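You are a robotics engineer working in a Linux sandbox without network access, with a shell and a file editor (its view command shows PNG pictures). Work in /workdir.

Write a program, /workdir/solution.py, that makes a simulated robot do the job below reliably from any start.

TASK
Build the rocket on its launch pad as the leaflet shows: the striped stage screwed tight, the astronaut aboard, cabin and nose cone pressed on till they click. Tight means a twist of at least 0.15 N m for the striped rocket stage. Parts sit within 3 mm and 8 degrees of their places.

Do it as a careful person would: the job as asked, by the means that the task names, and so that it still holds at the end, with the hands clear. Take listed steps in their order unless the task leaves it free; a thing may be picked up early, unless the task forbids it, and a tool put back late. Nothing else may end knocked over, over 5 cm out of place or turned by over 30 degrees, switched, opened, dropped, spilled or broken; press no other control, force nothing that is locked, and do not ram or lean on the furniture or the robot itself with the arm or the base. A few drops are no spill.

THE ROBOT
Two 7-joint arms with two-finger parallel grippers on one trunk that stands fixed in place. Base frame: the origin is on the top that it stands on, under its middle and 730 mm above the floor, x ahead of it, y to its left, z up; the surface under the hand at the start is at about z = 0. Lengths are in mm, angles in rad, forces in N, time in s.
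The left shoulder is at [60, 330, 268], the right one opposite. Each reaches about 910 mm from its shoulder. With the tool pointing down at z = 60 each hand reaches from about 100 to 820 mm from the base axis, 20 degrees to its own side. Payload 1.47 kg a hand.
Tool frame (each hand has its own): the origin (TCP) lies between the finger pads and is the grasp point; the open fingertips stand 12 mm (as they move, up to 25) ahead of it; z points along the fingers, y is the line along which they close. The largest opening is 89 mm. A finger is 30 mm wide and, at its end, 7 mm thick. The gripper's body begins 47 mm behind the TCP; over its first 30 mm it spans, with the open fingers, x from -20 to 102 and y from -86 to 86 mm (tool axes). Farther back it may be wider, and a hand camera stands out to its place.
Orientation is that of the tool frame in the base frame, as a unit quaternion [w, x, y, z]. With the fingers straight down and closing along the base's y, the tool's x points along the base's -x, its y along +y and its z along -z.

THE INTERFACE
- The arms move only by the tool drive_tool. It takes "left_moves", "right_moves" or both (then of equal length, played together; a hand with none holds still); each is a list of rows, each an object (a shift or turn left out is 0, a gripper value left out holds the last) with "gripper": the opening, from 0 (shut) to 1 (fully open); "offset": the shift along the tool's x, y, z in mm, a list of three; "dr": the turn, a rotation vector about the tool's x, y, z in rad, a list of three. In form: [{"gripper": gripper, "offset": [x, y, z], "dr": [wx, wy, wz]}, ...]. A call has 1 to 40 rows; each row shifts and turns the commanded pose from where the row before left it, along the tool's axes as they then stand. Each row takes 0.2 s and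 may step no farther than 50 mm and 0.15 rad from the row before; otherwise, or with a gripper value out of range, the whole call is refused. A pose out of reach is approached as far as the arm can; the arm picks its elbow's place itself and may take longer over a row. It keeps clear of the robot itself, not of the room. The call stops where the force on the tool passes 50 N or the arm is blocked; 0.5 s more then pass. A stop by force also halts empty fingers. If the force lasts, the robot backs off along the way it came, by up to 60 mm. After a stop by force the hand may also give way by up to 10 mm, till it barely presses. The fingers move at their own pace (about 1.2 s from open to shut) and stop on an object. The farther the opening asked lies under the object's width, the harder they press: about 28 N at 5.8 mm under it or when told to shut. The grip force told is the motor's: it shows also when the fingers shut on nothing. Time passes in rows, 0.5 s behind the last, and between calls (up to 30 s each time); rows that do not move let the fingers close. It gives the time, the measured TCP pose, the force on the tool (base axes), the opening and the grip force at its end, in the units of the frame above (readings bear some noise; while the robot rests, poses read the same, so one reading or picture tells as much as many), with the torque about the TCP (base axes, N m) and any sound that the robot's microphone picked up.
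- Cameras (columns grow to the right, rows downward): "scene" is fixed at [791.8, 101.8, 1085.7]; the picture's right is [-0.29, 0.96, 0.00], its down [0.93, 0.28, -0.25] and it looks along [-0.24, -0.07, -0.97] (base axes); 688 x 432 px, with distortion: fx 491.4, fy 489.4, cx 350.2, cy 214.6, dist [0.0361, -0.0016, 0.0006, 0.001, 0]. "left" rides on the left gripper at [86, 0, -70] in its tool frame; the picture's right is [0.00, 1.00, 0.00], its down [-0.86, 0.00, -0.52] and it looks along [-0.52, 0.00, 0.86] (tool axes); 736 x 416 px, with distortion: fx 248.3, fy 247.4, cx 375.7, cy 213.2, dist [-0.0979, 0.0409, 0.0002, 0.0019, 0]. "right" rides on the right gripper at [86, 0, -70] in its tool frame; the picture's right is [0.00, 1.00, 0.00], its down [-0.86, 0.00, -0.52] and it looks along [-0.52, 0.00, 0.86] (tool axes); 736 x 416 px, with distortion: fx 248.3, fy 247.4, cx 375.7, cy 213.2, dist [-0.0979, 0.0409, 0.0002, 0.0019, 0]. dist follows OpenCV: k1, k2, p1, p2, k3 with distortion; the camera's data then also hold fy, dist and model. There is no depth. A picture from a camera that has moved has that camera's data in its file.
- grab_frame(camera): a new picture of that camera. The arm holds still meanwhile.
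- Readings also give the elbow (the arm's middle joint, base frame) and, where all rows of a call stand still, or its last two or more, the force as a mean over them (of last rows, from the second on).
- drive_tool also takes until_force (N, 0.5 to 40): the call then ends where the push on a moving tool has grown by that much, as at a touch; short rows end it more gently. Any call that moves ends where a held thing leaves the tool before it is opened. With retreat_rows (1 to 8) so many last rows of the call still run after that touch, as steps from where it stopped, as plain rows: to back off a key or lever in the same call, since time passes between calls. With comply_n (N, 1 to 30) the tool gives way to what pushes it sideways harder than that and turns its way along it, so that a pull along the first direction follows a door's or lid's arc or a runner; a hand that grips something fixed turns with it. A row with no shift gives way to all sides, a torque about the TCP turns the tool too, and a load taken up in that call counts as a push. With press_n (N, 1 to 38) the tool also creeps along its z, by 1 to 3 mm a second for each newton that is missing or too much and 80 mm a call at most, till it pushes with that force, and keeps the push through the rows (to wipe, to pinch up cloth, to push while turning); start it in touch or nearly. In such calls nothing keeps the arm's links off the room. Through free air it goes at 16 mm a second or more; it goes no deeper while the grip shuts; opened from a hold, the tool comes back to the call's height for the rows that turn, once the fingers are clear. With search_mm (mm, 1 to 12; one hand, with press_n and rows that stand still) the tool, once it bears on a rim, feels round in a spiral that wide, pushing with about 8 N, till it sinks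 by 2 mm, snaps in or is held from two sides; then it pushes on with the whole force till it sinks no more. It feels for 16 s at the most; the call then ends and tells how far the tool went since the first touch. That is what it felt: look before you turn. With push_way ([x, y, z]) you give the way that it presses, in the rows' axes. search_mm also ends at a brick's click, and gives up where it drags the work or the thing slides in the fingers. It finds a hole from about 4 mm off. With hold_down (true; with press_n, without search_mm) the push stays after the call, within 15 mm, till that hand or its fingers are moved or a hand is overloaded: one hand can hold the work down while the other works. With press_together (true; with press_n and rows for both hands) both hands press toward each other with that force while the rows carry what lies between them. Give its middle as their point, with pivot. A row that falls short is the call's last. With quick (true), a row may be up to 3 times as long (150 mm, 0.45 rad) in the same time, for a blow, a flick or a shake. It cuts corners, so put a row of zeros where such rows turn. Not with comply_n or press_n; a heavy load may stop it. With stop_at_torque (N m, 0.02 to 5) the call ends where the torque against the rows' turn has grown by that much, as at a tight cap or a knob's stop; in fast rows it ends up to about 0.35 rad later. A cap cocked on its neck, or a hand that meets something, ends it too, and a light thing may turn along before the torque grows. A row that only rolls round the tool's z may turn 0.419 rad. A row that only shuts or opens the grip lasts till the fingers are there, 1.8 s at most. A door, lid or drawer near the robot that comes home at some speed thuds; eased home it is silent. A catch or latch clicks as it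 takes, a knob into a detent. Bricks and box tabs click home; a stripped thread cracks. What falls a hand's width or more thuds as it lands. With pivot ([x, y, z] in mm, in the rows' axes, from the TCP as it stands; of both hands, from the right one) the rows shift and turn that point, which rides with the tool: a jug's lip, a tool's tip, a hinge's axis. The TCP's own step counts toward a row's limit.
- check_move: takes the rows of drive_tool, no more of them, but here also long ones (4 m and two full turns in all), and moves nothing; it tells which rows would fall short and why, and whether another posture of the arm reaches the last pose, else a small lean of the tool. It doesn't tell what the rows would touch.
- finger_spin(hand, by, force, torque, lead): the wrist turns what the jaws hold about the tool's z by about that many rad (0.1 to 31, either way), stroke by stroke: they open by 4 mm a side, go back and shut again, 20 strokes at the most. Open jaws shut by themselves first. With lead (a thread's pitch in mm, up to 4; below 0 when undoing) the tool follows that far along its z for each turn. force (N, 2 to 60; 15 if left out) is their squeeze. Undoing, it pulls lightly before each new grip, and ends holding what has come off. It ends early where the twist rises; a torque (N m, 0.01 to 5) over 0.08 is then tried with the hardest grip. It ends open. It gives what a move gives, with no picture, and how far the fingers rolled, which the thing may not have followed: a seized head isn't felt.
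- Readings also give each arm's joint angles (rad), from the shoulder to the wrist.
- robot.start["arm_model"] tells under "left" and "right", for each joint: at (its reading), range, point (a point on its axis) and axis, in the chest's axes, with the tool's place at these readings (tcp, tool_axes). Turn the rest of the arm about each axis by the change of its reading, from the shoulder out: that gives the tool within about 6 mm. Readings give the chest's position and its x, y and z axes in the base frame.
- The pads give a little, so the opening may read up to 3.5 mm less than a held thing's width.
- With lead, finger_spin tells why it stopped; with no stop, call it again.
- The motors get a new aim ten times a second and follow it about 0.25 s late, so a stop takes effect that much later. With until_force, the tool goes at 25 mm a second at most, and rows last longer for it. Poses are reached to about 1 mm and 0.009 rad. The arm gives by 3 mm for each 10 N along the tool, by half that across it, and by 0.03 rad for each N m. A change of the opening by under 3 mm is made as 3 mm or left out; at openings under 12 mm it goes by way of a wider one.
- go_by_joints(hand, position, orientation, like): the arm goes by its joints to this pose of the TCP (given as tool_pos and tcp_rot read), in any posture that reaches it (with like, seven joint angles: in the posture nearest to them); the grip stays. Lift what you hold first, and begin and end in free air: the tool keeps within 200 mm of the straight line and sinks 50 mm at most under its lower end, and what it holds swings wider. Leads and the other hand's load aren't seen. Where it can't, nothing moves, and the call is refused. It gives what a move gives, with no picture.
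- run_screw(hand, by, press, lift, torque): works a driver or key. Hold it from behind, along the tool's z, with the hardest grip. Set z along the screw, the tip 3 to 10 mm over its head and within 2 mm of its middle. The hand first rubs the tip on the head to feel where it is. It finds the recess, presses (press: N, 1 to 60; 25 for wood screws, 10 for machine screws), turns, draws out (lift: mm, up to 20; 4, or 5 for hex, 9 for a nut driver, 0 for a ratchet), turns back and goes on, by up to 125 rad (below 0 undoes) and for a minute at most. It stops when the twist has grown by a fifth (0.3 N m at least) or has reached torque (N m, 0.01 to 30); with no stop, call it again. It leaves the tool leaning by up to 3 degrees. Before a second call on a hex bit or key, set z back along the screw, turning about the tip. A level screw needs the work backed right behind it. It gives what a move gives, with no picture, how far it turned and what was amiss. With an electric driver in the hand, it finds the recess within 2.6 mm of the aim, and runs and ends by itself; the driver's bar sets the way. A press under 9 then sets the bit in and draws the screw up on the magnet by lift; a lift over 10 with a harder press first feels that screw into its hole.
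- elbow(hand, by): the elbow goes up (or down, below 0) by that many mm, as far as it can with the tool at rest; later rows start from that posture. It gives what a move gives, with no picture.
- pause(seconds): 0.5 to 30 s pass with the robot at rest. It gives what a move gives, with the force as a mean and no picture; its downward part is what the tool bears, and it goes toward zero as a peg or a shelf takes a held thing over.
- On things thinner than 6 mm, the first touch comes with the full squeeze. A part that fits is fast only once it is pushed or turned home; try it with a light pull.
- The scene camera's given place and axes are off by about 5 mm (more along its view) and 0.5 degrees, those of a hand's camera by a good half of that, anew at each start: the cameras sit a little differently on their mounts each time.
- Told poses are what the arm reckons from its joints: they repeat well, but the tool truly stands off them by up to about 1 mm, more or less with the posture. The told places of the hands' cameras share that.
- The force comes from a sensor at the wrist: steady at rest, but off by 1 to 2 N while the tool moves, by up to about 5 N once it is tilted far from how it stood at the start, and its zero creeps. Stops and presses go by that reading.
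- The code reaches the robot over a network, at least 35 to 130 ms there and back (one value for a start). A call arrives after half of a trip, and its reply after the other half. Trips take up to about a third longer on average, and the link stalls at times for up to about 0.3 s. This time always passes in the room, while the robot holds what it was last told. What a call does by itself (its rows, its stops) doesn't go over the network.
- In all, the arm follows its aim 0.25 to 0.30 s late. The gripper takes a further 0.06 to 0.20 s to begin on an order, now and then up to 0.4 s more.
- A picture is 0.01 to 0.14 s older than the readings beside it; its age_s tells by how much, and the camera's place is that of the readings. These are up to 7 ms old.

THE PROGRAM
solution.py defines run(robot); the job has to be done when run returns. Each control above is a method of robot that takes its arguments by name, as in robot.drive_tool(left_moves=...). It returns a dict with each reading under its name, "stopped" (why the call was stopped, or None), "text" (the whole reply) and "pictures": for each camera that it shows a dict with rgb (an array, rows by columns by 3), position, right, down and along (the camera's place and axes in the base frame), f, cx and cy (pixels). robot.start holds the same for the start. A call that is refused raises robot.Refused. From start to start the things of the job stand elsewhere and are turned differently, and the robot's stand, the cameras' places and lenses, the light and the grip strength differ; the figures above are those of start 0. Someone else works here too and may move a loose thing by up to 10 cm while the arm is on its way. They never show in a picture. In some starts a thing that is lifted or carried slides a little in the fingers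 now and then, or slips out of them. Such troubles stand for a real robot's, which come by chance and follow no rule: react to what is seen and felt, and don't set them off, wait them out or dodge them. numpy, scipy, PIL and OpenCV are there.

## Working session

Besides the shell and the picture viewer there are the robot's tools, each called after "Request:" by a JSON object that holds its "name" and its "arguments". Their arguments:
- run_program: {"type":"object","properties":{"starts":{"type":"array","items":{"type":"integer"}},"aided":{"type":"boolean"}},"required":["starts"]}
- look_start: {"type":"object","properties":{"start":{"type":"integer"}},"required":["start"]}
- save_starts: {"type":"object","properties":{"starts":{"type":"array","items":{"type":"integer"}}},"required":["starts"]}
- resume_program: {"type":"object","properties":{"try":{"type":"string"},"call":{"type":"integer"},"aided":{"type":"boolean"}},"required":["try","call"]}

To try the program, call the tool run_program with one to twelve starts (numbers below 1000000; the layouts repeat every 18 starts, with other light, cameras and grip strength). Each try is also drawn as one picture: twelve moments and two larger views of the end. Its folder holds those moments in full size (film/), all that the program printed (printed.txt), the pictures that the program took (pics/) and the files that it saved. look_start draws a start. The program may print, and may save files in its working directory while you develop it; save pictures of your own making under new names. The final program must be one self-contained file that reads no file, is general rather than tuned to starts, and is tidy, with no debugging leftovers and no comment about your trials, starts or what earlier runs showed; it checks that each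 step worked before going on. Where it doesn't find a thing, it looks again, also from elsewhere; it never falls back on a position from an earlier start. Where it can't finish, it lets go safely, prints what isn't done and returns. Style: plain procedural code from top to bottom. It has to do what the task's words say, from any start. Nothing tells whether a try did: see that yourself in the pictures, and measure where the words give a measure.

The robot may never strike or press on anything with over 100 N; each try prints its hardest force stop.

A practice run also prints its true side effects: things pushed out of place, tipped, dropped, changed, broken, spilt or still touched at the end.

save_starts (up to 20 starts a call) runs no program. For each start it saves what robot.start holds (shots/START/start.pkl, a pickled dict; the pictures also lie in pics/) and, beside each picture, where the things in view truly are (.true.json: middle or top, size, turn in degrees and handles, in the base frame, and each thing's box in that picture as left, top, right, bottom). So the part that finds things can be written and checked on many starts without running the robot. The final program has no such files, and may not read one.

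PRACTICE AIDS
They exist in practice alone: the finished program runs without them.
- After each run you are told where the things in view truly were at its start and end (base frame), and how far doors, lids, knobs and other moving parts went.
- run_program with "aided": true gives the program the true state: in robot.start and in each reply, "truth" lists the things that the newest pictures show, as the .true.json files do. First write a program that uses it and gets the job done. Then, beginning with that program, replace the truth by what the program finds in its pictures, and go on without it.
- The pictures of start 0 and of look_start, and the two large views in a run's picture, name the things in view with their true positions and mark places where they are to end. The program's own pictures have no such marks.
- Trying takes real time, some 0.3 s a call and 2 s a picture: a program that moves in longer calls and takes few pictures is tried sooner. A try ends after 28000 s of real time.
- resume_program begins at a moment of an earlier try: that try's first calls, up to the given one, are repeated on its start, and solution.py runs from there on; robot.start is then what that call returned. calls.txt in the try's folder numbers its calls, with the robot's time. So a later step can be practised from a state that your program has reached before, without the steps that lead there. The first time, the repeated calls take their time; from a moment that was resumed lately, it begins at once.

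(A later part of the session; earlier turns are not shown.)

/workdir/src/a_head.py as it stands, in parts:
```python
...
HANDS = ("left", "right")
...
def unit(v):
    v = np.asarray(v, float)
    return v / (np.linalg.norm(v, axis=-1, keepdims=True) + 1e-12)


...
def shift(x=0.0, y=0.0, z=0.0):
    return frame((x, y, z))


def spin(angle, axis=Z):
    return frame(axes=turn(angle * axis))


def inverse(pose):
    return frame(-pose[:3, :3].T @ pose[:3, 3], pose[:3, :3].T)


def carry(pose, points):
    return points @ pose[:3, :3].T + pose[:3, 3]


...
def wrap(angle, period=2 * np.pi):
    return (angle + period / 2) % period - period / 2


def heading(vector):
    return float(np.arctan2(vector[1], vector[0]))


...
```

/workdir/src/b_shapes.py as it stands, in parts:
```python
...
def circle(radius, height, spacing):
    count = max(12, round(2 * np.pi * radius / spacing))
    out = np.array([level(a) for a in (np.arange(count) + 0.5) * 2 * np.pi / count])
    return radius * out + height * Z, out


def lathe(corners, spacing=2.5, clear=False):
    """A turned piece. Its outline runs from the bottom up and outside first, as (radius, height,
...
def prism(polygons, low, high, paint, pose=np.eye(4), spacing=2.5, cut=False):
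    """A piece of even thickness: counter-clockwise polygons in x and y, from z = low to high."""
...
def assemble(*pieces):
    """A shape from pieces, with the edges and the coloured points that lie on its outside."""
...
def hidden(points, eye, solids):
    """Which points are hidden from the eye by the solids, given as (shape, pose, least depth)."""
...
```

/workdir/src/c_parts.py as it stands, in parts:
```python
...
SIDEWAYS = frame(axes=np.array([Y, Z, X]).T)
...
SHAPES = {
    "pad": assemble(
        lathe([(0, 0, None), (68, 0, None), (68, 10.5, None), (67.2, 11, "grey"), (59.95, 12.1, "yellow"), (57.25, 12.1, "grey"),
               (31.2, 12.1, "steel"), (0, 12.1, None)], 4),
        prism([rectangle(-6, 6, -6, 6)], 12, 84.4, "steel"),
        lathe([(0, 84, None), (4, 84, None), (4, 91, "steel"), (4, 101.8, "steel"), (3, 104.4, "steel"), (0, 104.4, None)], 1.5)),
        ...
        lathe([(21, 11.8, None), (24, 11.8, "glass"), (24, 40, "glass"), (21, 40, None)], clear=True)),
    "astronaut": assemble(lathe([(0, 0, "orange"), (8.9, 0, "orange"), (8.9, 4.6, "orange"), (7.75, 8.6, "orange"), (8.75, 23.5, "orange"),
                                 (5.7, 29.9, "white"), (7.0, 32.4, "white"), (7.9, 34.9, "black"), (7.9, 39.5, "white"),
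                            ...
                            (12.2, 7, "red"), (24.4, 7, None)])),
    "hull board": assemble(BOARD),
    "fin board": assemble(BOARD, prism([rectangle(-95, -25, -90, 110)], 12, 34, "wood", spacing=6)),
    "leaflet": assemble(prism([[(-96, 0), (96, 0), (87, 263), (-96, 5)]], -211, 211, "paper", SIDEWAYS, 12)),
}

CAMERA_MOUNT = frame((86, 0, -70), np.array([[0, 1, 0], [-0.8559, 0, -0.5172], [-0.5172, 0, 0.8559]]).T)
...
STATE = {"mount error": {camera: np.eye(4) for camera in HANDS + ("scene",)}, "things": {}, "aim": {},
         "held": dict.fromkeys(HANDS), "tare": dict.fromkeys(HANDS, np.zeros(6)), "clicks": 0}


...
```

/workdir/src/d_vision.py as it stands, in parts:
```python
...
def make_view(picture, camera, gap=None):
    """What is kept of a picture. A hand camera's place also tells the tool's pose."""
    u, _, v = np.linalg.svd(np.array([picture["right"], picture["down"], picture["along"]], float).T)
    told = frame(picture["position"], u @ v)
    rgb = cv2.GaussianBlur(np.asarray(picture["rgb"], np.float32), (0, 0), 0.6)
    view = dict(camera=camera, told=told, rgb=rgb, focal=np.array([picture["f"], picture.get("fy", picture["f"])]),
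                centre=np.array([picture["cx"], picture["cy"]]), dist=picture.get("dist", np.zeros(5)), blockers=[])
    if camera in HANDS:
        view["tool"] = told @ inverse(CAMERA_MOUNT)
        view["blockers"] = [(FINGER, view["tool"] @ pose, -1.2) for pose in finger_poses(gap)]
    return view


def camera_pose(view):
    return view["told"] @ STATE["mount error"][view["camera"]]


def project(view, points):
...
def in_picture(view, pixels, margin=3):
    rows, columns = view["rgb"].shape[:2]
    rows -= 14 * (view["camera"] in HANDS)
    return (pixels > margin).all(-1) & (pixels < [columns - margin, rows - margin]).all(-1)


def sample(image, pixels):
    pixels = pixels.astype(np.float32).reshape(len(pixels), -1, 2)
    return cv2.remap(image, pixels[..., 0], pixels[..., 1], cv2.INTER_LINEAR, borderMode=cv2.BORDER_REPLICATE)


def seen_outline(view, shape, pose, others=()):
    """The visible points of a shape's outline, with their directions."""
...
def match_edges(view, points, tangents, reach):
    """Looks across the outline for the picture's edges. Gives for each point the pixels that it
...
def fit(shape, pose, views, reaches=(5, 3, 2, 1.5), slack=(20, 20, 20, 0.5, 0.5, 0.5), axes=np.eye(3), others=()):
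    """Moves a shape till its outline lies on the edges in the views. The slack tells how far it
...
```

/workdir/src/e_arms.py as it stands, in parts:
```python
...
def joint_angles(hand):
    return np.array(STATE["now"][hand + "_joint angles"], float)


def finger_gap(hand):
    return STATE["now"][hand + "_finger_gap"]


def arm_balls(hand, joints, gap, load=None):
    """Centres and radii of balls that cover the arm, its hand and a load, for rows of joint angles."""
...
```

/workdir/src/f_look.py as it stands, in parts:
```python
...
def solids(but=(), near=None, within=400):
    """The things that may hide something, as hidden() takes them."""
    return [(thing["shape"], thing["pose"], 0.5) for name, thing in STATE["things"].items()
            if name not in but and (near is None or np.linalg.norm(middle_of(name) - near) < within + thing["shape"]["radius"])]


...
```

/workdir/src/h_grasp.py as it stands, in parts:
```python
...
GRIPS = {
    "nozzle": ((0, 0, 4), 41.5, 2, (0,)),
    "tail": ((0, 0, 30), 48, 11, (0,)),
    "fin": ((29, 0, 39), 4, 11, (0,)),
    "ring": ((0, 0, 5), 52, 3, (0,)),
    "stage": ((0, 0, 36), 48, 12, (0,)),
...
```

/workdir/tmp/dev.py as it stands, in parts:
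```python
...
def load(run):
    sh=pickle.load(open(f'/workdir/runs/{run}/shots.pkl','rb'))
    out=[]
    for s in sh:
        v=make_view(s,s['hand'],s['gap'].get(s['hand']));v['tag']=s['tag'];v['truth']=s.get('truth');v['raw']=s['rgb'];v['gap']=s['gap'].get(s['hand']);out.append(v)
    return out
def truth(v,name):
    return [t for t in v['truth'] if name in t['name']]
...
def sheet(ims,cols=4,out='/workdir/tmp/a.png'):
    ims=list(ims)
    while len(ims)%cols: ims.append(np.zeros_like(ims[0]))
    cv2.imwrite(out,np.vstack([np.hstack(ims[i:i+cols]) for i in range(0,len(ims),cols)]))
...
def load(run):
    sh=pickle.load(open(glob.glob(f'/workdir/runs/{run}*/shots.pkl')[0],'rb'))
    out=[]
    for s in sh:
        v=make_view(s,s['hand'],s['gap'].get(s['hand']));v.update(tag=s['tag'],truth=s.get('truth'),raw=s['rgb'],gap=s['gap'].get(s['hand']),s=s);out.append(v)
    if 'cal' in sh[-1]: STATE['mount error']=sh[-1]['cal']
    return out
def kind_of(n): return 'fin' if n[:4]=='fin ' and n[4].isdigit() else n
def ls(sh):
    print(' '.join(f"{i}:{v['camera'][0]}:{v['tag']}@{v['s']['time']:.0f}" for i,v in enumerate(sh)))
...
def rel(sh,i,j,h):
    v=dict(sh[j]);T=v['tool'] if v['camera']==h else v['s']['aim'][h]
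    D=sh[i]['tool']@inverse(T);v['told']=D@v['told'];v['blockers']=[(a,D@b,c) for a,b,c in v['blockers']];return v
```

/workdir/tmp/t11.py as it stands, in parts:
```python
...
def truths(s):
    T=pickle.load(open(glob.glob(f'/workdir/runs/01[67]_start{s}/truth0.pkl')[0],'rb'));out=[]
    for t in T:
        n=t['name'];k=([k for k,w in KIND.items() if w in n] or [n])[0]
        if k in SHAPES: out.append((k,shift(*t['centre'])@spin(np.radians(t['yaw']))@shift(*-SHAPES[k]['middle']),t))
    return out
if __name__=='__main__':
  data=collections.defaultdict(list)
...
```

View /workdir/tmp/a.png

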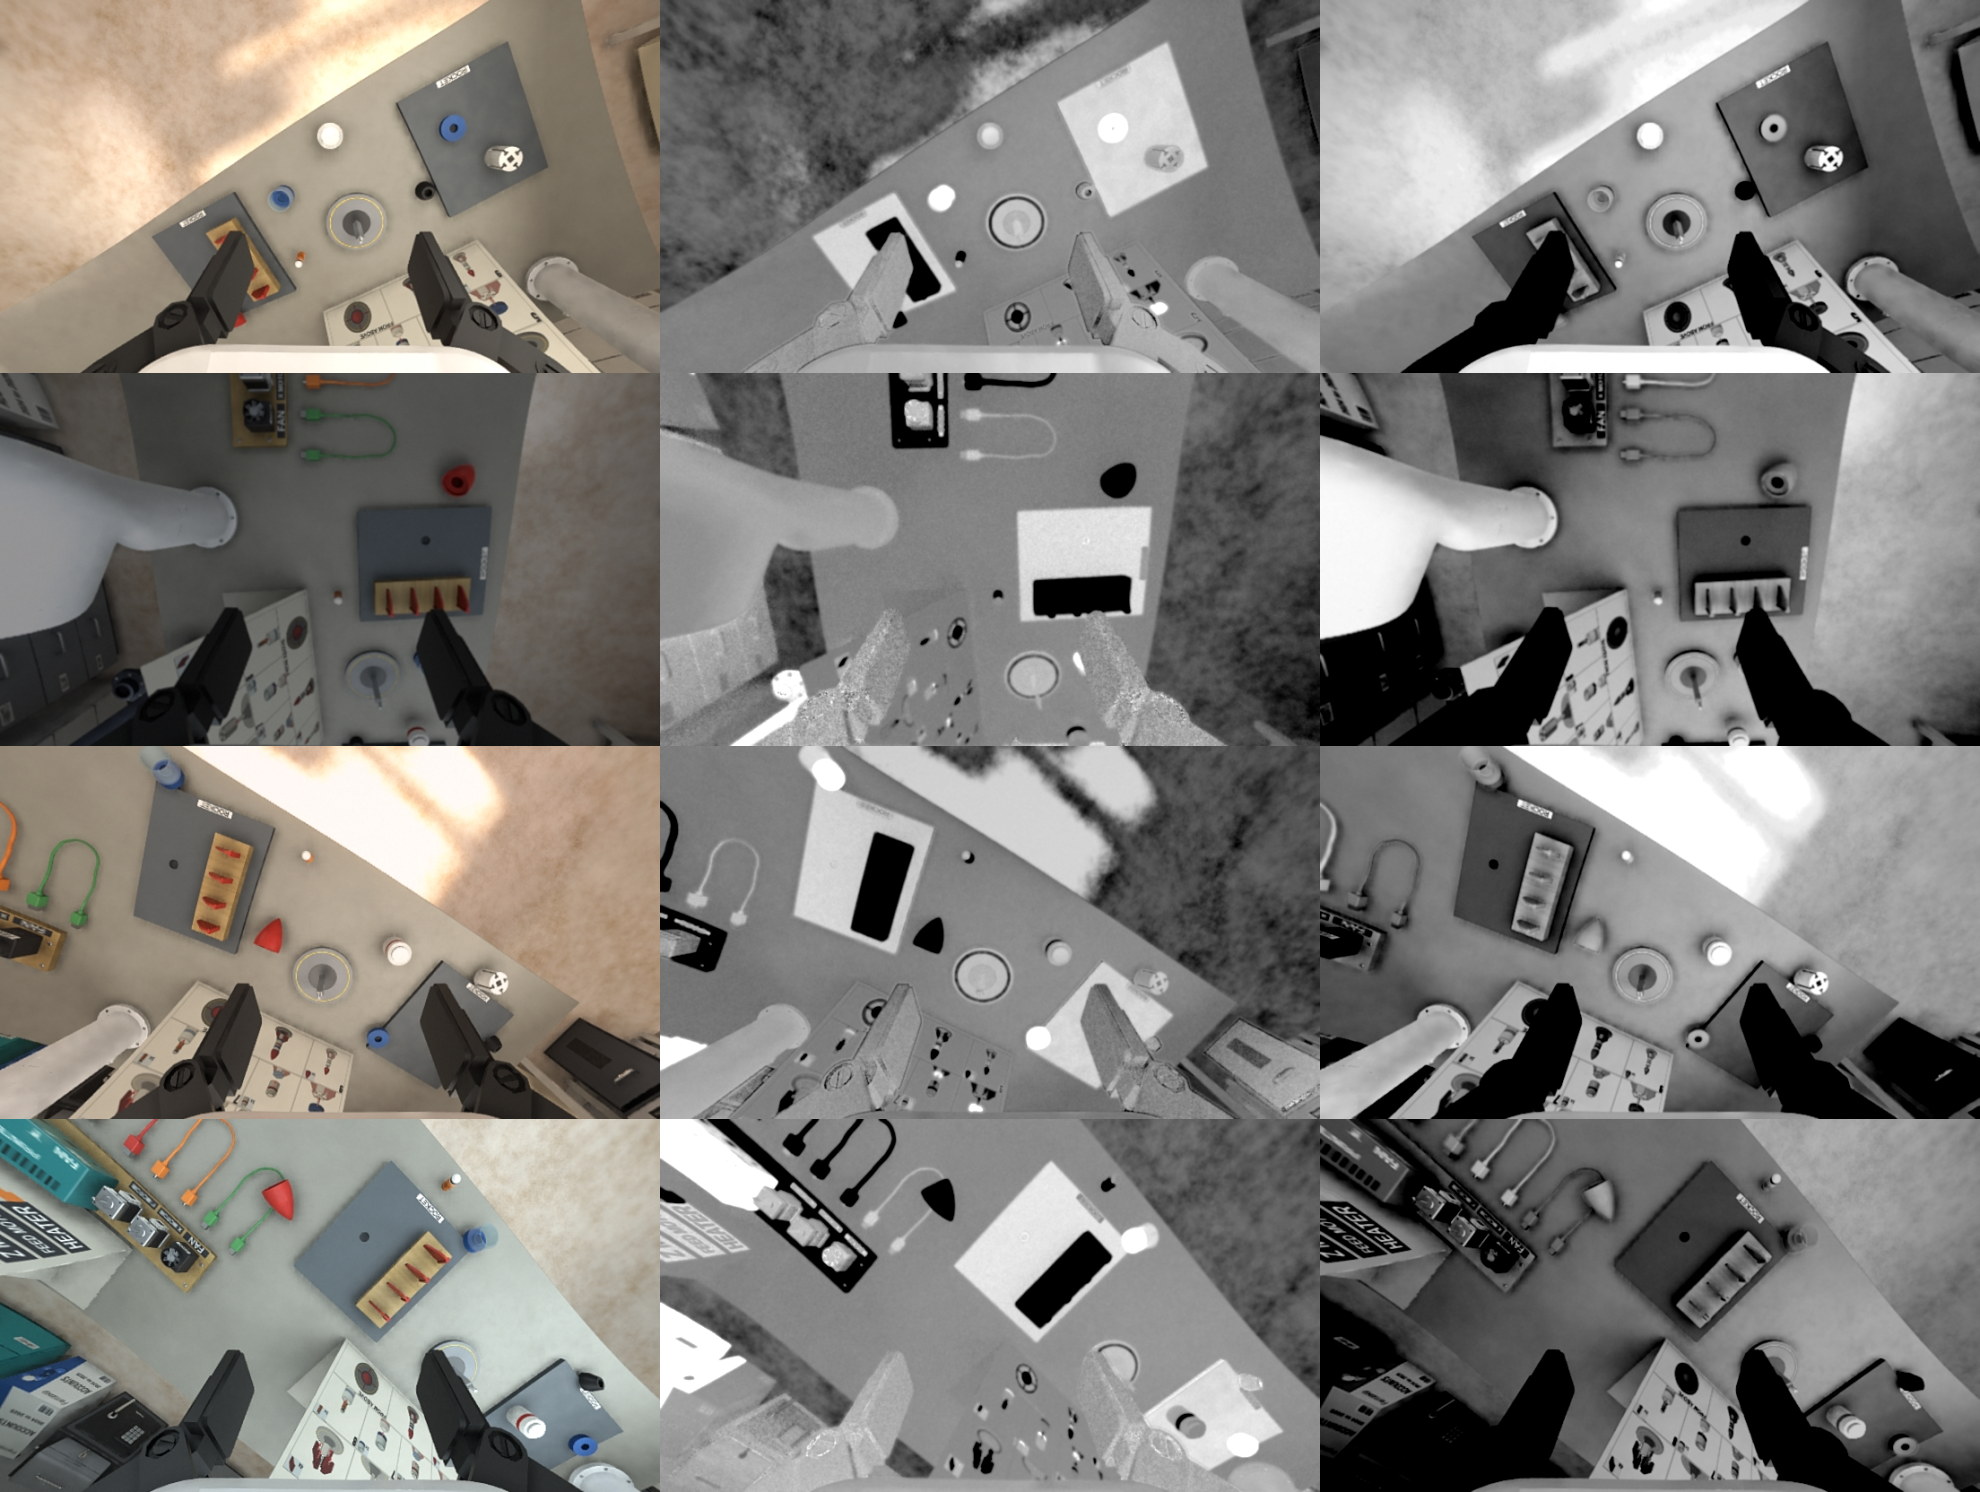

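```bash
cd /workdir && cat > tmp/t13.py <<'E'
exec(open('/workdir/tmp/dev.py').read())
sh=load('017_start32');ims=[]
for k in (1,4,5,6):
    v=sh[k];im=np.ascontiguousarray(v['raw'][...,::-1]).copy()
    for z in range(0,1000,50):
        for c,r in (((0,0),20),((60,330),63),((60,-330),63)):
            if c[1] and z>250: continue
            P=circle(r,z,3)[0]+[*c,0]
            loc=carry(inverse(camera_pose(v)),P)
            for p in project(v,P)[loc[:,2]>30]:
                if abs(p).max()<3000: cv2.circle(im,(int(p[0]),int(p[1])),0,(0,255,0),-1)
    ims.append(cv2.resize(im,(920,520)))
sheet(ims,2)
E
python3 tmp/t13.py
```

```text
(no output)
```

View /workdir/tmp/a.png

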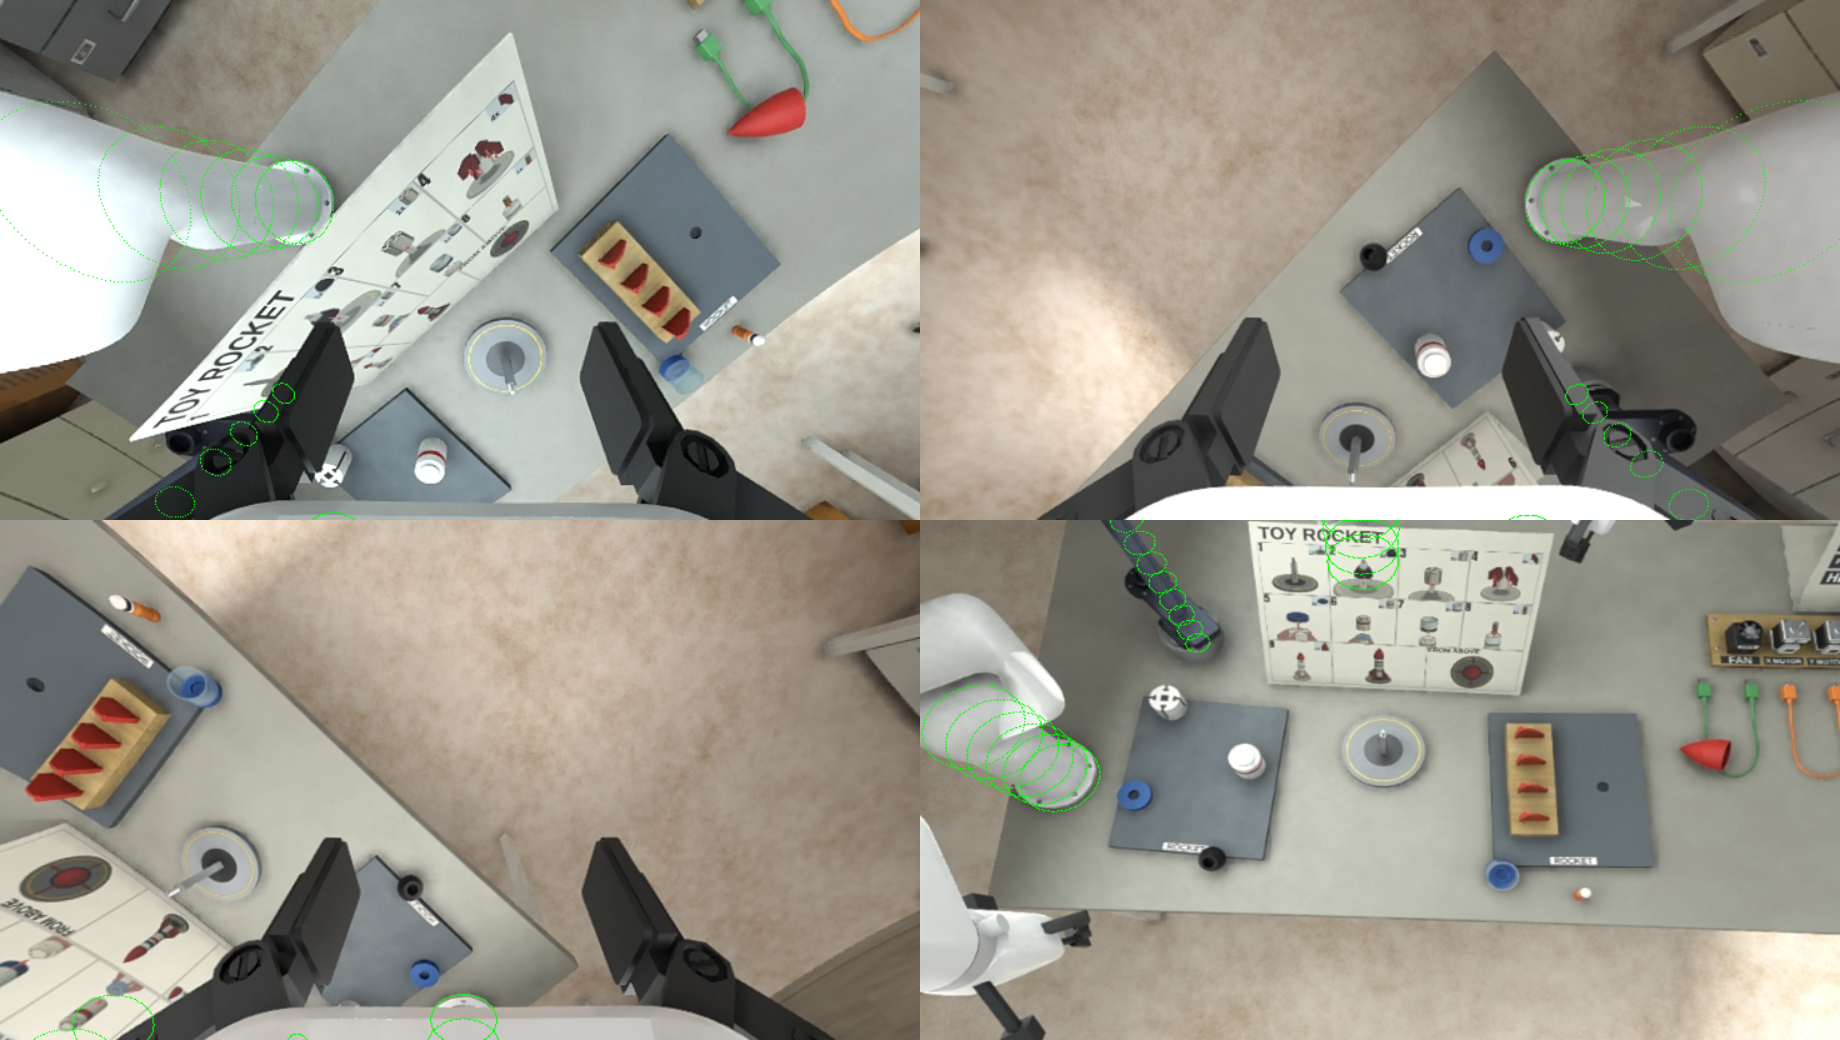

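```bash
cd /workdir && cat > src/g_find.py <<'E'


# ------------------------------------------------------------------------------------- finding

# The ranges of each paint's warmth (red over blue), tint (green over both) and lightness, as
# logarithms of their ratios to the table's, and of the share of print around it.
PAINTS = {
    "red": dict(warmth=(0.4, 9), tint=(-9, -0.12)),
    "orange": dict(warmth=(0.55, 9), tint=(-0.14, 0.2)),
    "wood": dict(warmth=(0.25, 0.7), tint=(0.0, 0.2)),
    "yellow": dict(warmth=(0.0, 0.9), lightness=(-0.1, 9)),
    "blue": dict(warmth=(-9, -0.4)),
    "glass": dict(warmth=(-9, -0.12)),
    "slate": dict(warmth=(-0.28, -0.115), lightness=(-9, 0.1)),
    "grey": dict(warmth=(-0.14, -0.035), lightness=(-0.1, 0.35)),
    "steel": dict(warmth=(-0.2, -0.035)),
    "white": dict(warmth=(-0.2, 0.1), lightness=(0.17, 9)),
    "black": dict(lightness=(-9, -0.6)),
    "paper": dict(warmth=(-0.07, 0.12), print=(0.05, 9)),
}

# The leans of its axis in which each kind of thing can rest, and the turn that leaves it as it was.
RESTS = {
    "pad": ((0,), np.pi / 2), "leaflet": ((0,), 2 * np.pi), "fin board": ((0,), 2 * np.pi), "hull board": ((0,), np.pi),
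    "nozzle": ((0, 1.97, np.pi), 0), "tail": ((0, 1.57, np.pi), np.pi / 2), "fin": ((0, 1.57, -1.57), 2 * np.pi), "ring": ((0, 1.57), 0),
    "stage": ((0, 1.57, np.pi), 0), "cabin": ((0, 1.57, np.pi), 0), "astronaut": ((0, 1.57), 0), "nose": ((0, 1.85), 0),
}
FURNITURE = ("leaflet", "fin board", "hull board", "pad")


def cover(view, mask, points):
    """Blacks out in a mask what the hull of some points covers."""
    points = points[carry(inverse(camera_pose(view)), points)[:, 2] > 12]
    if len(points) > 2:
        cv2.fillConvexPoly(mask, cv2.convexHull(np.clip(project(view, points), -3000, 3000).astype(np.int32)), 0)


def mask_robot(view):
    """Notes which pixels show no arm at all, and which at least not the arm of the other hand."""
    directions = unit([d for d in itertools.product((-1, 0, 1), repeat=3) if any(d)])
    mask = np.ones(view["rgb"].shape[:2], np.float32)
    for hand in sorted(HANDS, key=lambda hand: hand == view["camera"]):
        view["unobstructed"] = mask.copy() if hand == view["camera"] else mask
        (centres,), radii = arm_balls(hand, joint_angles(hand)[None], finger_gap(hand))
        for centre, radius in zip(centres, radii):
            if np.linalg.norm(centre - view["told"][:3, 3]) > radius + 25:
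                cover(view, mask, centre + (radius + 2) * directions)
    view["free"] = mask


def gauge_table(views):
    """Notes the table's colour as each camera shows it."""
    grid = np.array(list(itertools.product(range(200, 660, 12), range(-600, 600, 12), [0.0])))
    for camera in {view["camera"] for view in views}:
        colours = []
        for view in (view for view in views if view["camera"] == camera):
            pixels = project(view, grid)
            colours.append(np.log(sample(view["rgb"], pixels)[:, 0] + 4)[in_picture(view, pixels) & (sample(view["free"], pixels)[:, 0] == 1)])
        colours = np.vstack(colours)
        warmth = colours[:, 0] - colours[:, 2]
        usual = max(warmth[::20], key=lambda value: (np.abs(warmth - value) < 0.02).sum())
        STATE["table"][camera] = np.median(colours[np.abs(warmth - usual) < 0.03], 0)


def in_range(values, low, high, blur):
    return (np.tanh((values - low) / (blur + 0.15 * abs(low))) - np.tanh((values - high) / (blur + 0.15 * abs(high)))) / 2


def paint_map(view, paint):
    """How well each pixel fits a paint, from 0 to 1."""
    if "colours" not in view:
        logs = (np.log(view["rgb"] + 4) - STATE["table"][view["camera"]]).astype(np.float32)
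        warmth, bright = logs[..., 0] - logs[..., 2], logs.max(2)
        ground = np.where(view["free"] > 0, bright + 0.25 * in_range(warmth, -0.28, -0.115, 0.015), 0)[::4, ::4]
        ground = cv2.medianBlur(np.clip(128 + 80 * ground, 0, 255).astype(np.uint8), 45).astype(np.float32)
        ink = (cv2.morphologyEx(bright, cv2.MORPH_BLACKHAT, np.ones((5, 5))) > 0.08) & (bright > -0.7)
        view["colours"] = dict(warmth=warmth, tint=logs[..., 1] - logs[..., ::2].mean(2), print=cv2.blur(ink.astype(np.float32), (25, 25)),
                               lightness=bright - (cv2.resize(ground, bright.shape[::-1]) - 128) / 80)
    if paint not in view:
        view[paint] = np.prod([in_range(view["colours"][key], *limits, 0.04 if key == "lightness" else 0.012)
                               for key, limits in PAINTS[paint].items()], 0).astype(np.float32)
    return view[paint]


def evidence(view, name):
    """For each paint of a thing, a map of what speaks for (up to 1) and against it (down to -1).
    The robot and the other things say nothing."""
    mask = view["free"].copy()
    for other, thing in STATE["things"].items():
        if other != name and (other in ("leaflet", *GRIPS, *FINS) or name == "hull board"):
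            cover(view, mask, carry(thing["pose"], thing["shape"]["corners"]))
    mask[[0, -1]] = mask[:, [0, -1]] = 0
    return {paint: (2 * paint_map(view, paint) - 1) * mask for paint in set(SHAPES[kind_of(name)]["paints"])}


def view_weight(view, points):
    return (view["focal"][0] / np.maximum(np.linalg.norm(points - view["told"][:3, 3], axis=-1), 200)) ** 2


def paint_scores(shape, poses, views, maps):
    """How much of the right paint the shape would cover in each pose, less the wrong paint."""
    some = slice(0, None, len(shape["spots"]) // 130 + 1)
    points = shape["spots"][some] @ poses[:, :3, :3].transpose(0, 2, 1) + poses[:, None, :3, 3]
    normals = shape["normals"][some] @ poses[:, :3, :3].transpose(0, 2, 1)
    total = np.zeros(len(poses))
    for view, images in zip(views, maps):
        pixels = project(view, points)
        areas = np.maximum((normals * unit(view["told"][:3, 3] - points)).sum(2), 0) * view_weight(view, poses[:1, :3, 3])
        for paint, image in images.items():
            own = shape["paints"][some] == paint
            if own.any():
                total += (sample(image, pixels[:, own]) * areas[:, own]).sum(1)
    return total


def likely_places(shape, views, maps, middle, within):
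    """The places where a patch of the shape's main paint and size is seen."""
    paint = max(maps[0], key=lambda paint: (shape["paints"] == paint).sum())
    pitch = shape["radius"] / 8
    steps = np.arange(-within - 3 * shape["radius"], within + 3 * shape["radius"], pitch)
    grid = np.stack(np.meshgrid(middle[0] + steps, middle[1] + steps, 6 + 0.8 * shape["spots"][shape["paints"] == paint, 2].mean()), -1)[:, :, 0]
    heat, weight = 0, 0.1
    for view, images in zip(views, maps):
        values, share = sample(images[paint], project(view, grid)), view_weight(view, grid)
        heat, weight = heat + share * np.maximum(values, 0), weight + share * np.abs(values)
    heat = cv2.GaussianBlur(heat / weight, (0, 0), 2.5) - cv2.GaussianBlur(heat / weight, (0, 0), 8)
    peaks = (heat == cv2.dilate(heat, np.ones((9, 9)))) & (heat > 0.03) & (np.linalg.norm((grid - middle)[..., :2], axis=2) < within)
    return grid[peaks][np.argsort(-heat[peaks])[:6]]


def grounded(shape, poses, highest):
    """The poses, raised or lowered till the shape's lowest point lies between the table and a height."""
    lowest = (poses[:, 2, :3] @ shape["corners"].T).min(1) + poses[:, 2, 3]
    poses[:, 2, 3] += np.clip(lowest, 0, highest) - lowest
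    return poses


def rough_poses(kind, place, views, maps):
    """Shakes every resting pose of a thing at a place toward more of the right paint. Gives scores and poses."""
    shape, (leans, period), loose = SHAPES[kind], RESTS[kind], kind not in FURNITURE
    random = np.random.default_rng(0)
    starts = [spin(angle) @ spin(lean, X) for lean in leans
              for angle in np.arange(0, 2 * np.pi if abs(np.sin(lean)) > 0.1 else max(period, 0.1), np.pi / 8)]
    poses = grounded(shape, np.array([shift(*place) @ start @ shift(*-shape["middle"]) for start in starts]), 6 * loose)
    for scale, count in ((1, 48), (0.8, 16), (0.6, 10), (0.4, 10), (0.3, 8), (0.2, 6), (0.12, 6)):
        sizes = np.array([0.2 * shape["radius"]] * 2 + [4, 0.15 * loose, 0.15 * loose, 0.15]) * scale
        steps = random.normal(size=(len(poses) * 16, 6)) * sizes * (np.arange(len(poses) * 16) % 16 > 0)[:, None]
        trials = np.repeat(poses, 16, 0)
        middles = trials[:, :3, :3] @ shape["middle"] + trials[:, :3, 3]
        trials[:, :3, :3] = Rotation.from_rotvec(steps[:, 3:]).as_matrix() @ trials[:, :3, :3]
        trials[:, :3, 3] = middles + steps[:, :3] - trials[:, :3, :3] @ shape["middle"]
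        scores = paint_scores(shape, grounded(shape, trials, 12 * loose), views, maps).reshape(-1, 16)
        poses, scores = trials[np.arange(len(poses)) * 16 + scores.argmax(1)], scores.max(1)
        axis, kept = 2 if period < 6 else 0, []
        for k in np.argsort(-scores):
            if all(poses[k, :3, axis] @ poses[other, :3, axis] < 0.95 or poses[k, :3, 2] @ poses[other, :3, 2] < 0.9 for other in kept):
                kept.append(k)
        poses, scores = poses[kept[:count]], scores[kept[:count]]
    return list(zip(scores, poses))


def judge(shape, pose, views, others=()):
    """The evidence for a shape in a pose: all that its edges gather, and the share of its edges and
    paint that the pictures bear out."""
    edges, paints, areas = [], [], []
    for view in views:
        _, distance, clearness = match_edges(view, *seen_outline(view, shape, pose, others), 2)
        edges += list(clearness * np.exp(-(distance / 1.2) ** 2))
        eye, points = camera_pose(view)[:3, 3], carry(pose, shape["spots"])
        facing, pixels = (shape["normals"] @ pose[:3, :3].T * unit(eye - points)).sum(1), project(view, points)
        seen = (facing > 0.2) & in_picture(view, pixels)
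        seen[seen] = ~hidden(points[seen], eye, view["blockers"] + [(shape, pose, 0.6), *others])
        for paint in set(shape["paints"][seen]):
            own = seen & (shape["paints"] == paint)
            paints += list(sample(paint_map(view, paint), pixels[own])[:, 0])
            areas += list(facing[own] * view_weight(view, points[own]))
    painted = np.dot(paints, areas) / (np.sum(areas) + 1)
    return (np.sum(edges) - 0.2 * len(edges)) * painted, np.sum(edges) / (len(edges) + 10) * painted


def search(name, views, middle, within, known=()):
    """Looks for a thing within a distance of a place. Gives the share of it that is borne out, and its pose."""
    kind = kind_of(name)
    shape, maps = SHAPES[kind], [evidence(view, name) for view in views]
    rough = [sorted(rough_poses(kind, place, views, maps), key=lambda entry: -entry[0]) for place in likely_places(shape, views, maps, middle, within)]
    rough = sorted(rough, key=lambda poses: -poses[0][0])[:3]
    starts = [pose for poses in rough for score, pose in poses if score > max(0.5 * poses[0][0], 0.25 * rough[0][0][0], 0)]
    slack = (20, 20, 0.3, 0.002, 0.002, 0.3) if kind in FURNITURE else (10, 10, 10, 0.3, 0.3, 0.5)
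    found = [(-np.inf, 0.0, None)]
    for start in [*known, *starts]:
        place = carry(start, shape["middle"])
        others = solids([name], place, shape["radius"] + 100)
        best = sorted(views, key=lambda view: -view_weight(view, place) * in_picture(view, project(view, place))
                      * sample(view["free"], project(view, place[None]))[0, 0])[:3]
        for angle in np.arange(3 if RESTS[kind][1] == np.pi / 2 else 1) * np.pi / 6:
            pose = fit(shape, start @ spin(angle), best, (5, 3, 2), slack, others=others)
            found.append((*judge(shape, pose, best, others), pose))
    STATE['found'] = found
    return max(found, key=lambda entry: entry[0])[1:]
E
python3 - <<'E'
import re
p='/workdir/src/c_parts.py';s=open(p).read()
s=s.replace('''    "leaflet": assemble(prism([[(-96, 0), (96, 0), (87, 263), (-96, 5)]], -211, 211, "paper", SIDEWAYS, 12)),
}
''','''    "leaflet": assemble(prism([[(-96, 0), (96, 0), (87, 258)]], -209, 209, None, SIDEWAYS),
                        prism([[(-96, 0), (89, 262), (87, 264), (-97, 3)]], -211, 211, "paper", SIDEWAYS, 12)),
    "stand": assemble(lathe([(0, 0, None), (52, 0, None), (52, 70, None), (25, 100, None), (25, 900, None), (0, 900, None)]),
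                      *[prism([circle(66, 0, 25)[0][:, :2] + (60, y)], 0, 150, None) for y in (-330, 330)]),
}
FINS = ("fin 1", "fin 2", "fin 3", "fin 4")
''')
s=s.replace('''"clicks": 0}
''','''"clicks": 0, "table": {}}


def kind_of(name):
    return "fin" if name in FINS else name
''')
open(p,'w').write(s)
p='/workdir/src/d_vision.py';s=open(p).read()
s=s.replace('''    return view


def camera_pose''','''    mask_robot(view)
    return view


def camera_pose''')
s=s.replace('''    rows, columns = view["rgb"].shape[:2]
    rows -= 14 * (view["camera"] in HANDS)
    return (pixels > margin).all(-1) & (pixels < [columns - margin, rows - margin]).all(-1)
''','''    """Which pixels lie in the picture and are not taken by the palm or the other arm."""
    rows, columns = view["rgb"].shape[:2]
    u, v = (np.clip(pixels[..., k], 0, size - 1).astype(int) for k, size in enumerate((columns, rows)))
    rows -= 24 * (view["camera"] in HANDS)
    return (u > margin) & (v > margin) & (u < columns - margin) & (v < rows - margin) & (view["unobstructed"][v, u] > 0)
''')
open(p,'w').write(s)
p='/workdir/tmp/dev.py';s=open(p).read()
s=s.replace('''    for s in sh:
        v=make_view(s,s['hand'],s['gap'].get(s['hand']));v.update(''','''    for s in sh:
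        if 'arms' in s:
            STATE.update(arms=s['arms'],chest=s['chest'],now={**{h+'_joint angles':s['joints'][h] for h in HANDS},**{h+'_finger_gap':s['gap'][h] for h in HANDS}})
        v=make_view(s,s['hand'],s['gap'].get(s['hand']));v.update(''')
s=s.replace("def kind_of(n): return 'fin' if n[:4]=='fin ' and n[4].isdigit() else n\n","")
open(p,'w').write(s)
E
cat > tmp/t14.py <<'E'
exec(open('/workdir/tmp/dev.py').read())
sh=load('016_start22');gauge_table(sh);print(STATE['table'])
ims=[]
g8=lambda a:cv2.cvtColor(np.clip(a*255,0,255).astype(np.uint8),cv2.COLOR_GRAY2BGR)
for k in (3,4,6):
    v=sh[k];im=v['raw'][...,::-1]*(.55+.45*np.stack([v['free'],np.ones_like(v['free']),v['unobstructed']],-1))
    ims+=[im.astype(np.uint8)]+[np.clip(np.stack([paint_map(v,p) for p in ps],-1)*255,0,255).astype(np.uint8) for ps in (('white','black','paper'),('slate','grey','yellow'))]
sheet([cv2.resize(i,(660,373),interpolation=cv2.INTER_AREA) for i in ims],3)
E
time python3 tmp/t14.py
```

```text
{'right': array([5.13, 5.15, 5.11], dtype=float32), 'scene': array([5.09, 5.1 , 5.06], dtype=float32), 'left': array([4.53, 4.55, 4.51], dtype=float32)}
real	0m1.704s
user	0m1.724s
sys	0m0.135s
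```

View /workdir/tmp/a.png

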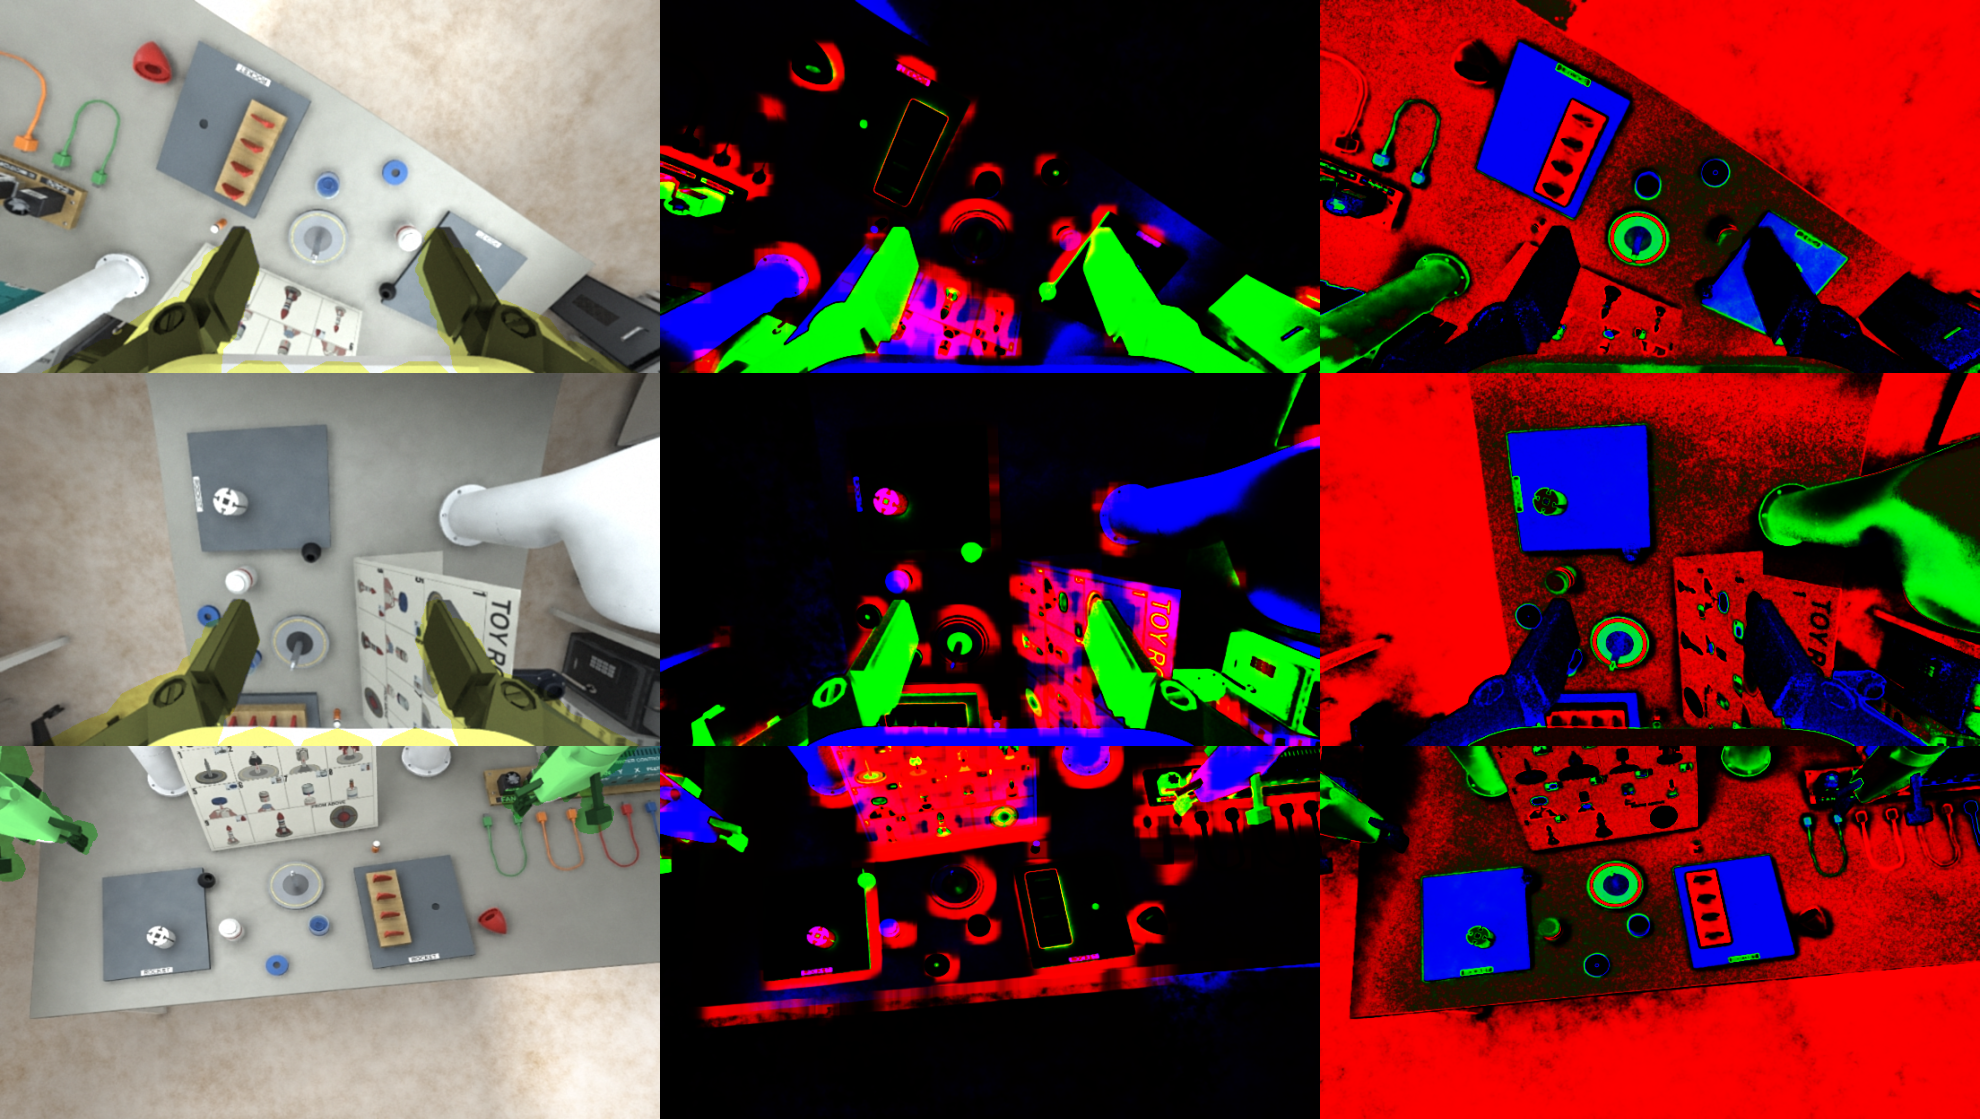

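```bash
cd /workdir && python3 - <<'E'
p='/workdir/src/g_find.py';s=open(p).read()
a=s.index('        ground = np.where(view["free"]');b=s.index('    if paint not in view:')
s=s[:a]+'''        slate = in_range(warmth, *PAINTS["slate"]["warmth"], 0.012)
        ground = (slate + in_range(warmth, -0.035, 0.035, 0.012)) * view["free"] * (bright > -0.9) + 1e-4
        total, weight = (cv2.blur(cv2.blur(image.astype(np.float32), (91, 91)), (91, 91)) for image in (ground * (bright + 0.25 * slate), ground))
        ink = (cv2.morphologyEx(bright, cv2.MORPH_BLACKHAT, np.ones((5, 5))) > 0.08) & (bright > -0.7)
        view["colours"] = dict(warmth=warmth, tint=logs[..., 1] - logs[..., ::2].mean(2), print=cv2.blur(ink.astype(np.float32), (25, 25)),
                               lightness=bright - total / weight + np.clip(view["rgb"].min(2) - 215, 0, 30) / 200)
'''+s[b:]
s=s.replace('"yellow": dict(warmth=(0.0, 0.9)','"yellow": dict(warmth=(0.015, 0.9)')
open(p,'w').write(s)
E
cat > tmp/t15.py <<'E'
src=open('/workdir/tmp/t11.py').read();exec(src[:src.index("if __name__")])
def add(name,pose): STATE['things'][name]=dict(kind=kind_of(name),shape=SHAPES[kind_of(name)],pose=pose)
for s in map(int,sys.argv[1:]):
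    STATE['things'].clear();sh=load(f'01[67]_start{s}');T=truths(s);gauge_table(sh);line=[];t0=time.time()
    for name in FURNITURE+('nozzle','stage','tail','cabin','ring','nose','astronaut'):
        t1=time.time()
        q,p=search(name,sh,np.array([420.,0,0]),680)
        tr=[t for t in T if t[0]==name][0]
        if p is None: line.append(f'{name}: NONE');continue
        add(name,p);S=SHAPES[name]
        P=carry(p,S['corners']);d=np.linalg.norm((carry(p,S['middle'])-tr[2]['centre'])[:2])
        tilt=np.degrees(np.arccos(p[2,2]))-tr[2]['tilt']
        yaw=np.degrees(wrap(heading(p[:3,0])-np.radians(tr[2]['yaw']),RESTS[name][1] or 1e-9)) if name in FURNITURE else tilt
        line.append(f"{name[:4]} {q:.2f} {d:.0f}/{yaw:.0f}"+('!!' if d>12 or abs(yaw)>(20 if name!='pad' else 99) else ''))
    print(s,' | '.join(line),f'{time.time()-t0:.0f}s',flush=True)
E
(OMP_NUM_THREADS=1 python3 tmp/t15.py 18 19 20 21 22 23 24 25 26 > tmp/o1.txt 2>&1 & OMP_NUM_THREADS=1 python3 tmp/t15.py 27 28 29 30 31 32 33 34 35 > tmp/o2.txt 2>&1; wait); cat tmp/o1.txt tmp/o2.txt
```

```text
18 leaf 0.09 3/-13 | fin  0.11 637/3!! | hull 0.04 657/67!! | pad 0.21 3/3 | nozz 0.36 3/9 | stag 0.36 5/8 | tail 0.25 768/176!! | cabi 0.26 2/11 | ring 0.43 1/10 | nose 0.38 6/-6 | astronaut: NONE 12s
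19 leaf 0.09 16/17!! | fin  0.33 2/-0 | hull 0.26 2/1 | pad 0.33 1/-6 | nozz 0.50 0/2 | stag 0.36 4/18 | tail 0.14 327/159!! | cabi 0.06 213/120!! | ring 0.42 0/9 | nose 0.40 4/-9 | astr 0.29 1/2 14s
20 leaf 0.17 34/-9!! | fin  0.35 2/0 | hull 0.37 1/-0 | pad 0.30 1/0 | nozz 0.35 5/127!! | stag 0.41 3/5 | tail 0.16 579/126!! | cabi 0.24 565/3!! | ring 0.31 564/-2!! | nose 0.30 3/10 | astr 0.21 1/2 14s
21 leaf 0.10 32/12!! | fin  0.20 14/-1!! | hull 0.30 3/-1 | pad 0.32 2/-5 | nozz 0.57 2/-1 | stag 0.34 4/10 | tail 0.19 816/135!! | cabi 0.28 191/-16!! | ring 0.27 189/54!! | nose 0.38 3/-9 | astr 0.24 2/4 14s
22 leaf 0.11 21/11!! | fin  0.29 2/0 | hull 0.28 6/-0 | pad 0.16 2/7 | nozz 0.28 787/85!! | stag 0.27 7/6 | tail 0.18 457/106!! | cabi 0.30 0/5 | ring 0.29 2/21!! | nose 0.32 2/-5 | astr 0.29 509/78!! 13s
23 leaf 0.13 24/6!! | fin  0.11 630/-2!! | hull 0.03 670/-24!! | pad 0.29 3/3 | nozz 0.34 905/138!! | stag 0.29 13/10!! | tail 0.14 1018/80!! | cabi 0.17 2/83!! | ring 0.19 5/28!! | nose 0.36 5/-11 | astr 0.21 4/0 13s
24 leaf 0.21 22/5!! | fin  0.35 4/-0 | hull 0.31 1/1 | pad 0.34 2/-0 | nozz 0.51 4/1 | stag 0.46 4/9 | tail 0.17 888/113!! | cabi 0.28 4/-9 | ring 0.57 2/1 | nose 0.55 1/-0 | astr 0.43 2/0 13s
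25 leaf 0.08 60/107!! | fin  0.10 614/169!! | hull 0.07 676/10!! | pad 0.25 4/-4 | nozz 0.33 1/115!! | stag 0.31 3/9 | tail 0.10 558/125!! | cabi 0.20 601/3!! | ring 0.33 600/-11!! | nose 0.26 5/-8 | astr 0.24 7/9 13s
26 leaf 0.14 8/8 | fin  0.17 34/-0!! | hull 0.33 3/0 | pad 0.28 4/6 | nozz 0.32 5/97!! | stag 0.34 4/2 | tail 0.18 2/17 | cabi 0.20 571/20!! | ring 0.18 580/24!! | nose 0.37 3/-6 | astr 0.26 4/1 13s
27 leaf 0.11 16/8!! | fin  0.17 652/-5!! | hull 0.04 689/-21!! | pad 0.24 1/4 | nozz 0.39 1033/174!! | stag 0.37 7/28!! | tail 0.15 601/125!! | cabi 0.26 606/4!! | ring 0.19 601/47!! | nose 0.36 0/-1 | astronaut: NONE 12s
28 leaf 0.21 8/1 | fin  0.36 2/-1 | hull 0.40 3/-0 | pad 0.32 1/-1 | nozz 0.48 6/0 | stag 0.28 2/-0 | tail 0.14 196/136!! | cabi 0.27 727/12!! | ring 0.24 727/-0!! | nose 0.52 1/-1 | astr 0.29 0/1 13s
29 leaf 0.10 81/-97!! | fin  0.38 2/1 | hull 0.28 2/0 | pad 0.29 2/-6 | nozz 0.42 6/103!! | stag 0.39 5/14 | tail 0.39 0/178!! | cabi 0.10 788/86!! | ring 0.60 3/1 | nose 0.43 3/3 | astr 0.28 2/2 14s
30 leaf 0.14 10/2 | fin  0.32 2/-0 | hull 0.32 4/0 | pad 0.28 4/-22 | nozz 0.28 3/3 | stag 0.38 5/8 | tail 0.09 534/89!! | cabi 0.21 708/-9!! | ring 0.13 704/35!! | nose 0.51 10/-3 | astr 0.30 633/134!! 14s
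31 leaf 0.11 37/-21!! | fin  0.14 603/-168!! | hull 0.07 689/-20!! | pad 0.26 3/-18 | nozz 0.39 6/13 | stag 0.29 4/-6 | tail 0.41 7/144!! | cabi 0.25 708/-11!! | ring 0.20 707/14!! | nose 0.29 3/-14 | astr 0.28 625/122!! 14s
32 leaf 0.19 19/3!! | fin  0.31 14/0!! | hull 0.29 6/1 | pad 0.36 2/1 | nozz 0.32 5/98!! | stag 0.31 4/24!! | tail 0.17 1018/93!! | cabi 0.28 7/-10 | ring 0.30 4/11 | nose 0.45 1/-7 | astr 0.32 1/1 12s
33 leaf 0.08 20/-15!! | fin  0.14 632/1!! | hull 0.15 737/-3!! | pad 0.27 2/32 | nozz 0.38 1/20 | stag 0.06 161/69!! | tail 0.29 216/101!! | cabi 0.23 904/-12!! | ring 0.12 885/26!! | nose 0.35 4/-7 | astr 0.32 3/1 12s
34 leaf 0.17 5/-3 | fin  0.35 7/1 | hull 0.29 8/-0 | pad 0.29 7/6 | nozz 0.35 11/74!! | stag 0.15 546/27!! | tail 0.29 244/109!! | cabi 0.25 1/5 | ring 0.29 8/16 | nose 0.43 6/-1 | astronaut: NONE 12s
35 leaf 0.09 16/11!! | fin  0.19 3/4 | hull 0.33 2/-1 | pad 0.30 1/-7 | nozz 0.40 3/12 | stag 0.41 6/19 | tail 0.14 876/81!! | cabi 0.15 11/-14 | ring 0.52 2/1 | nose 0.40 3/-9 | astr 0.36 3/3 14s
```

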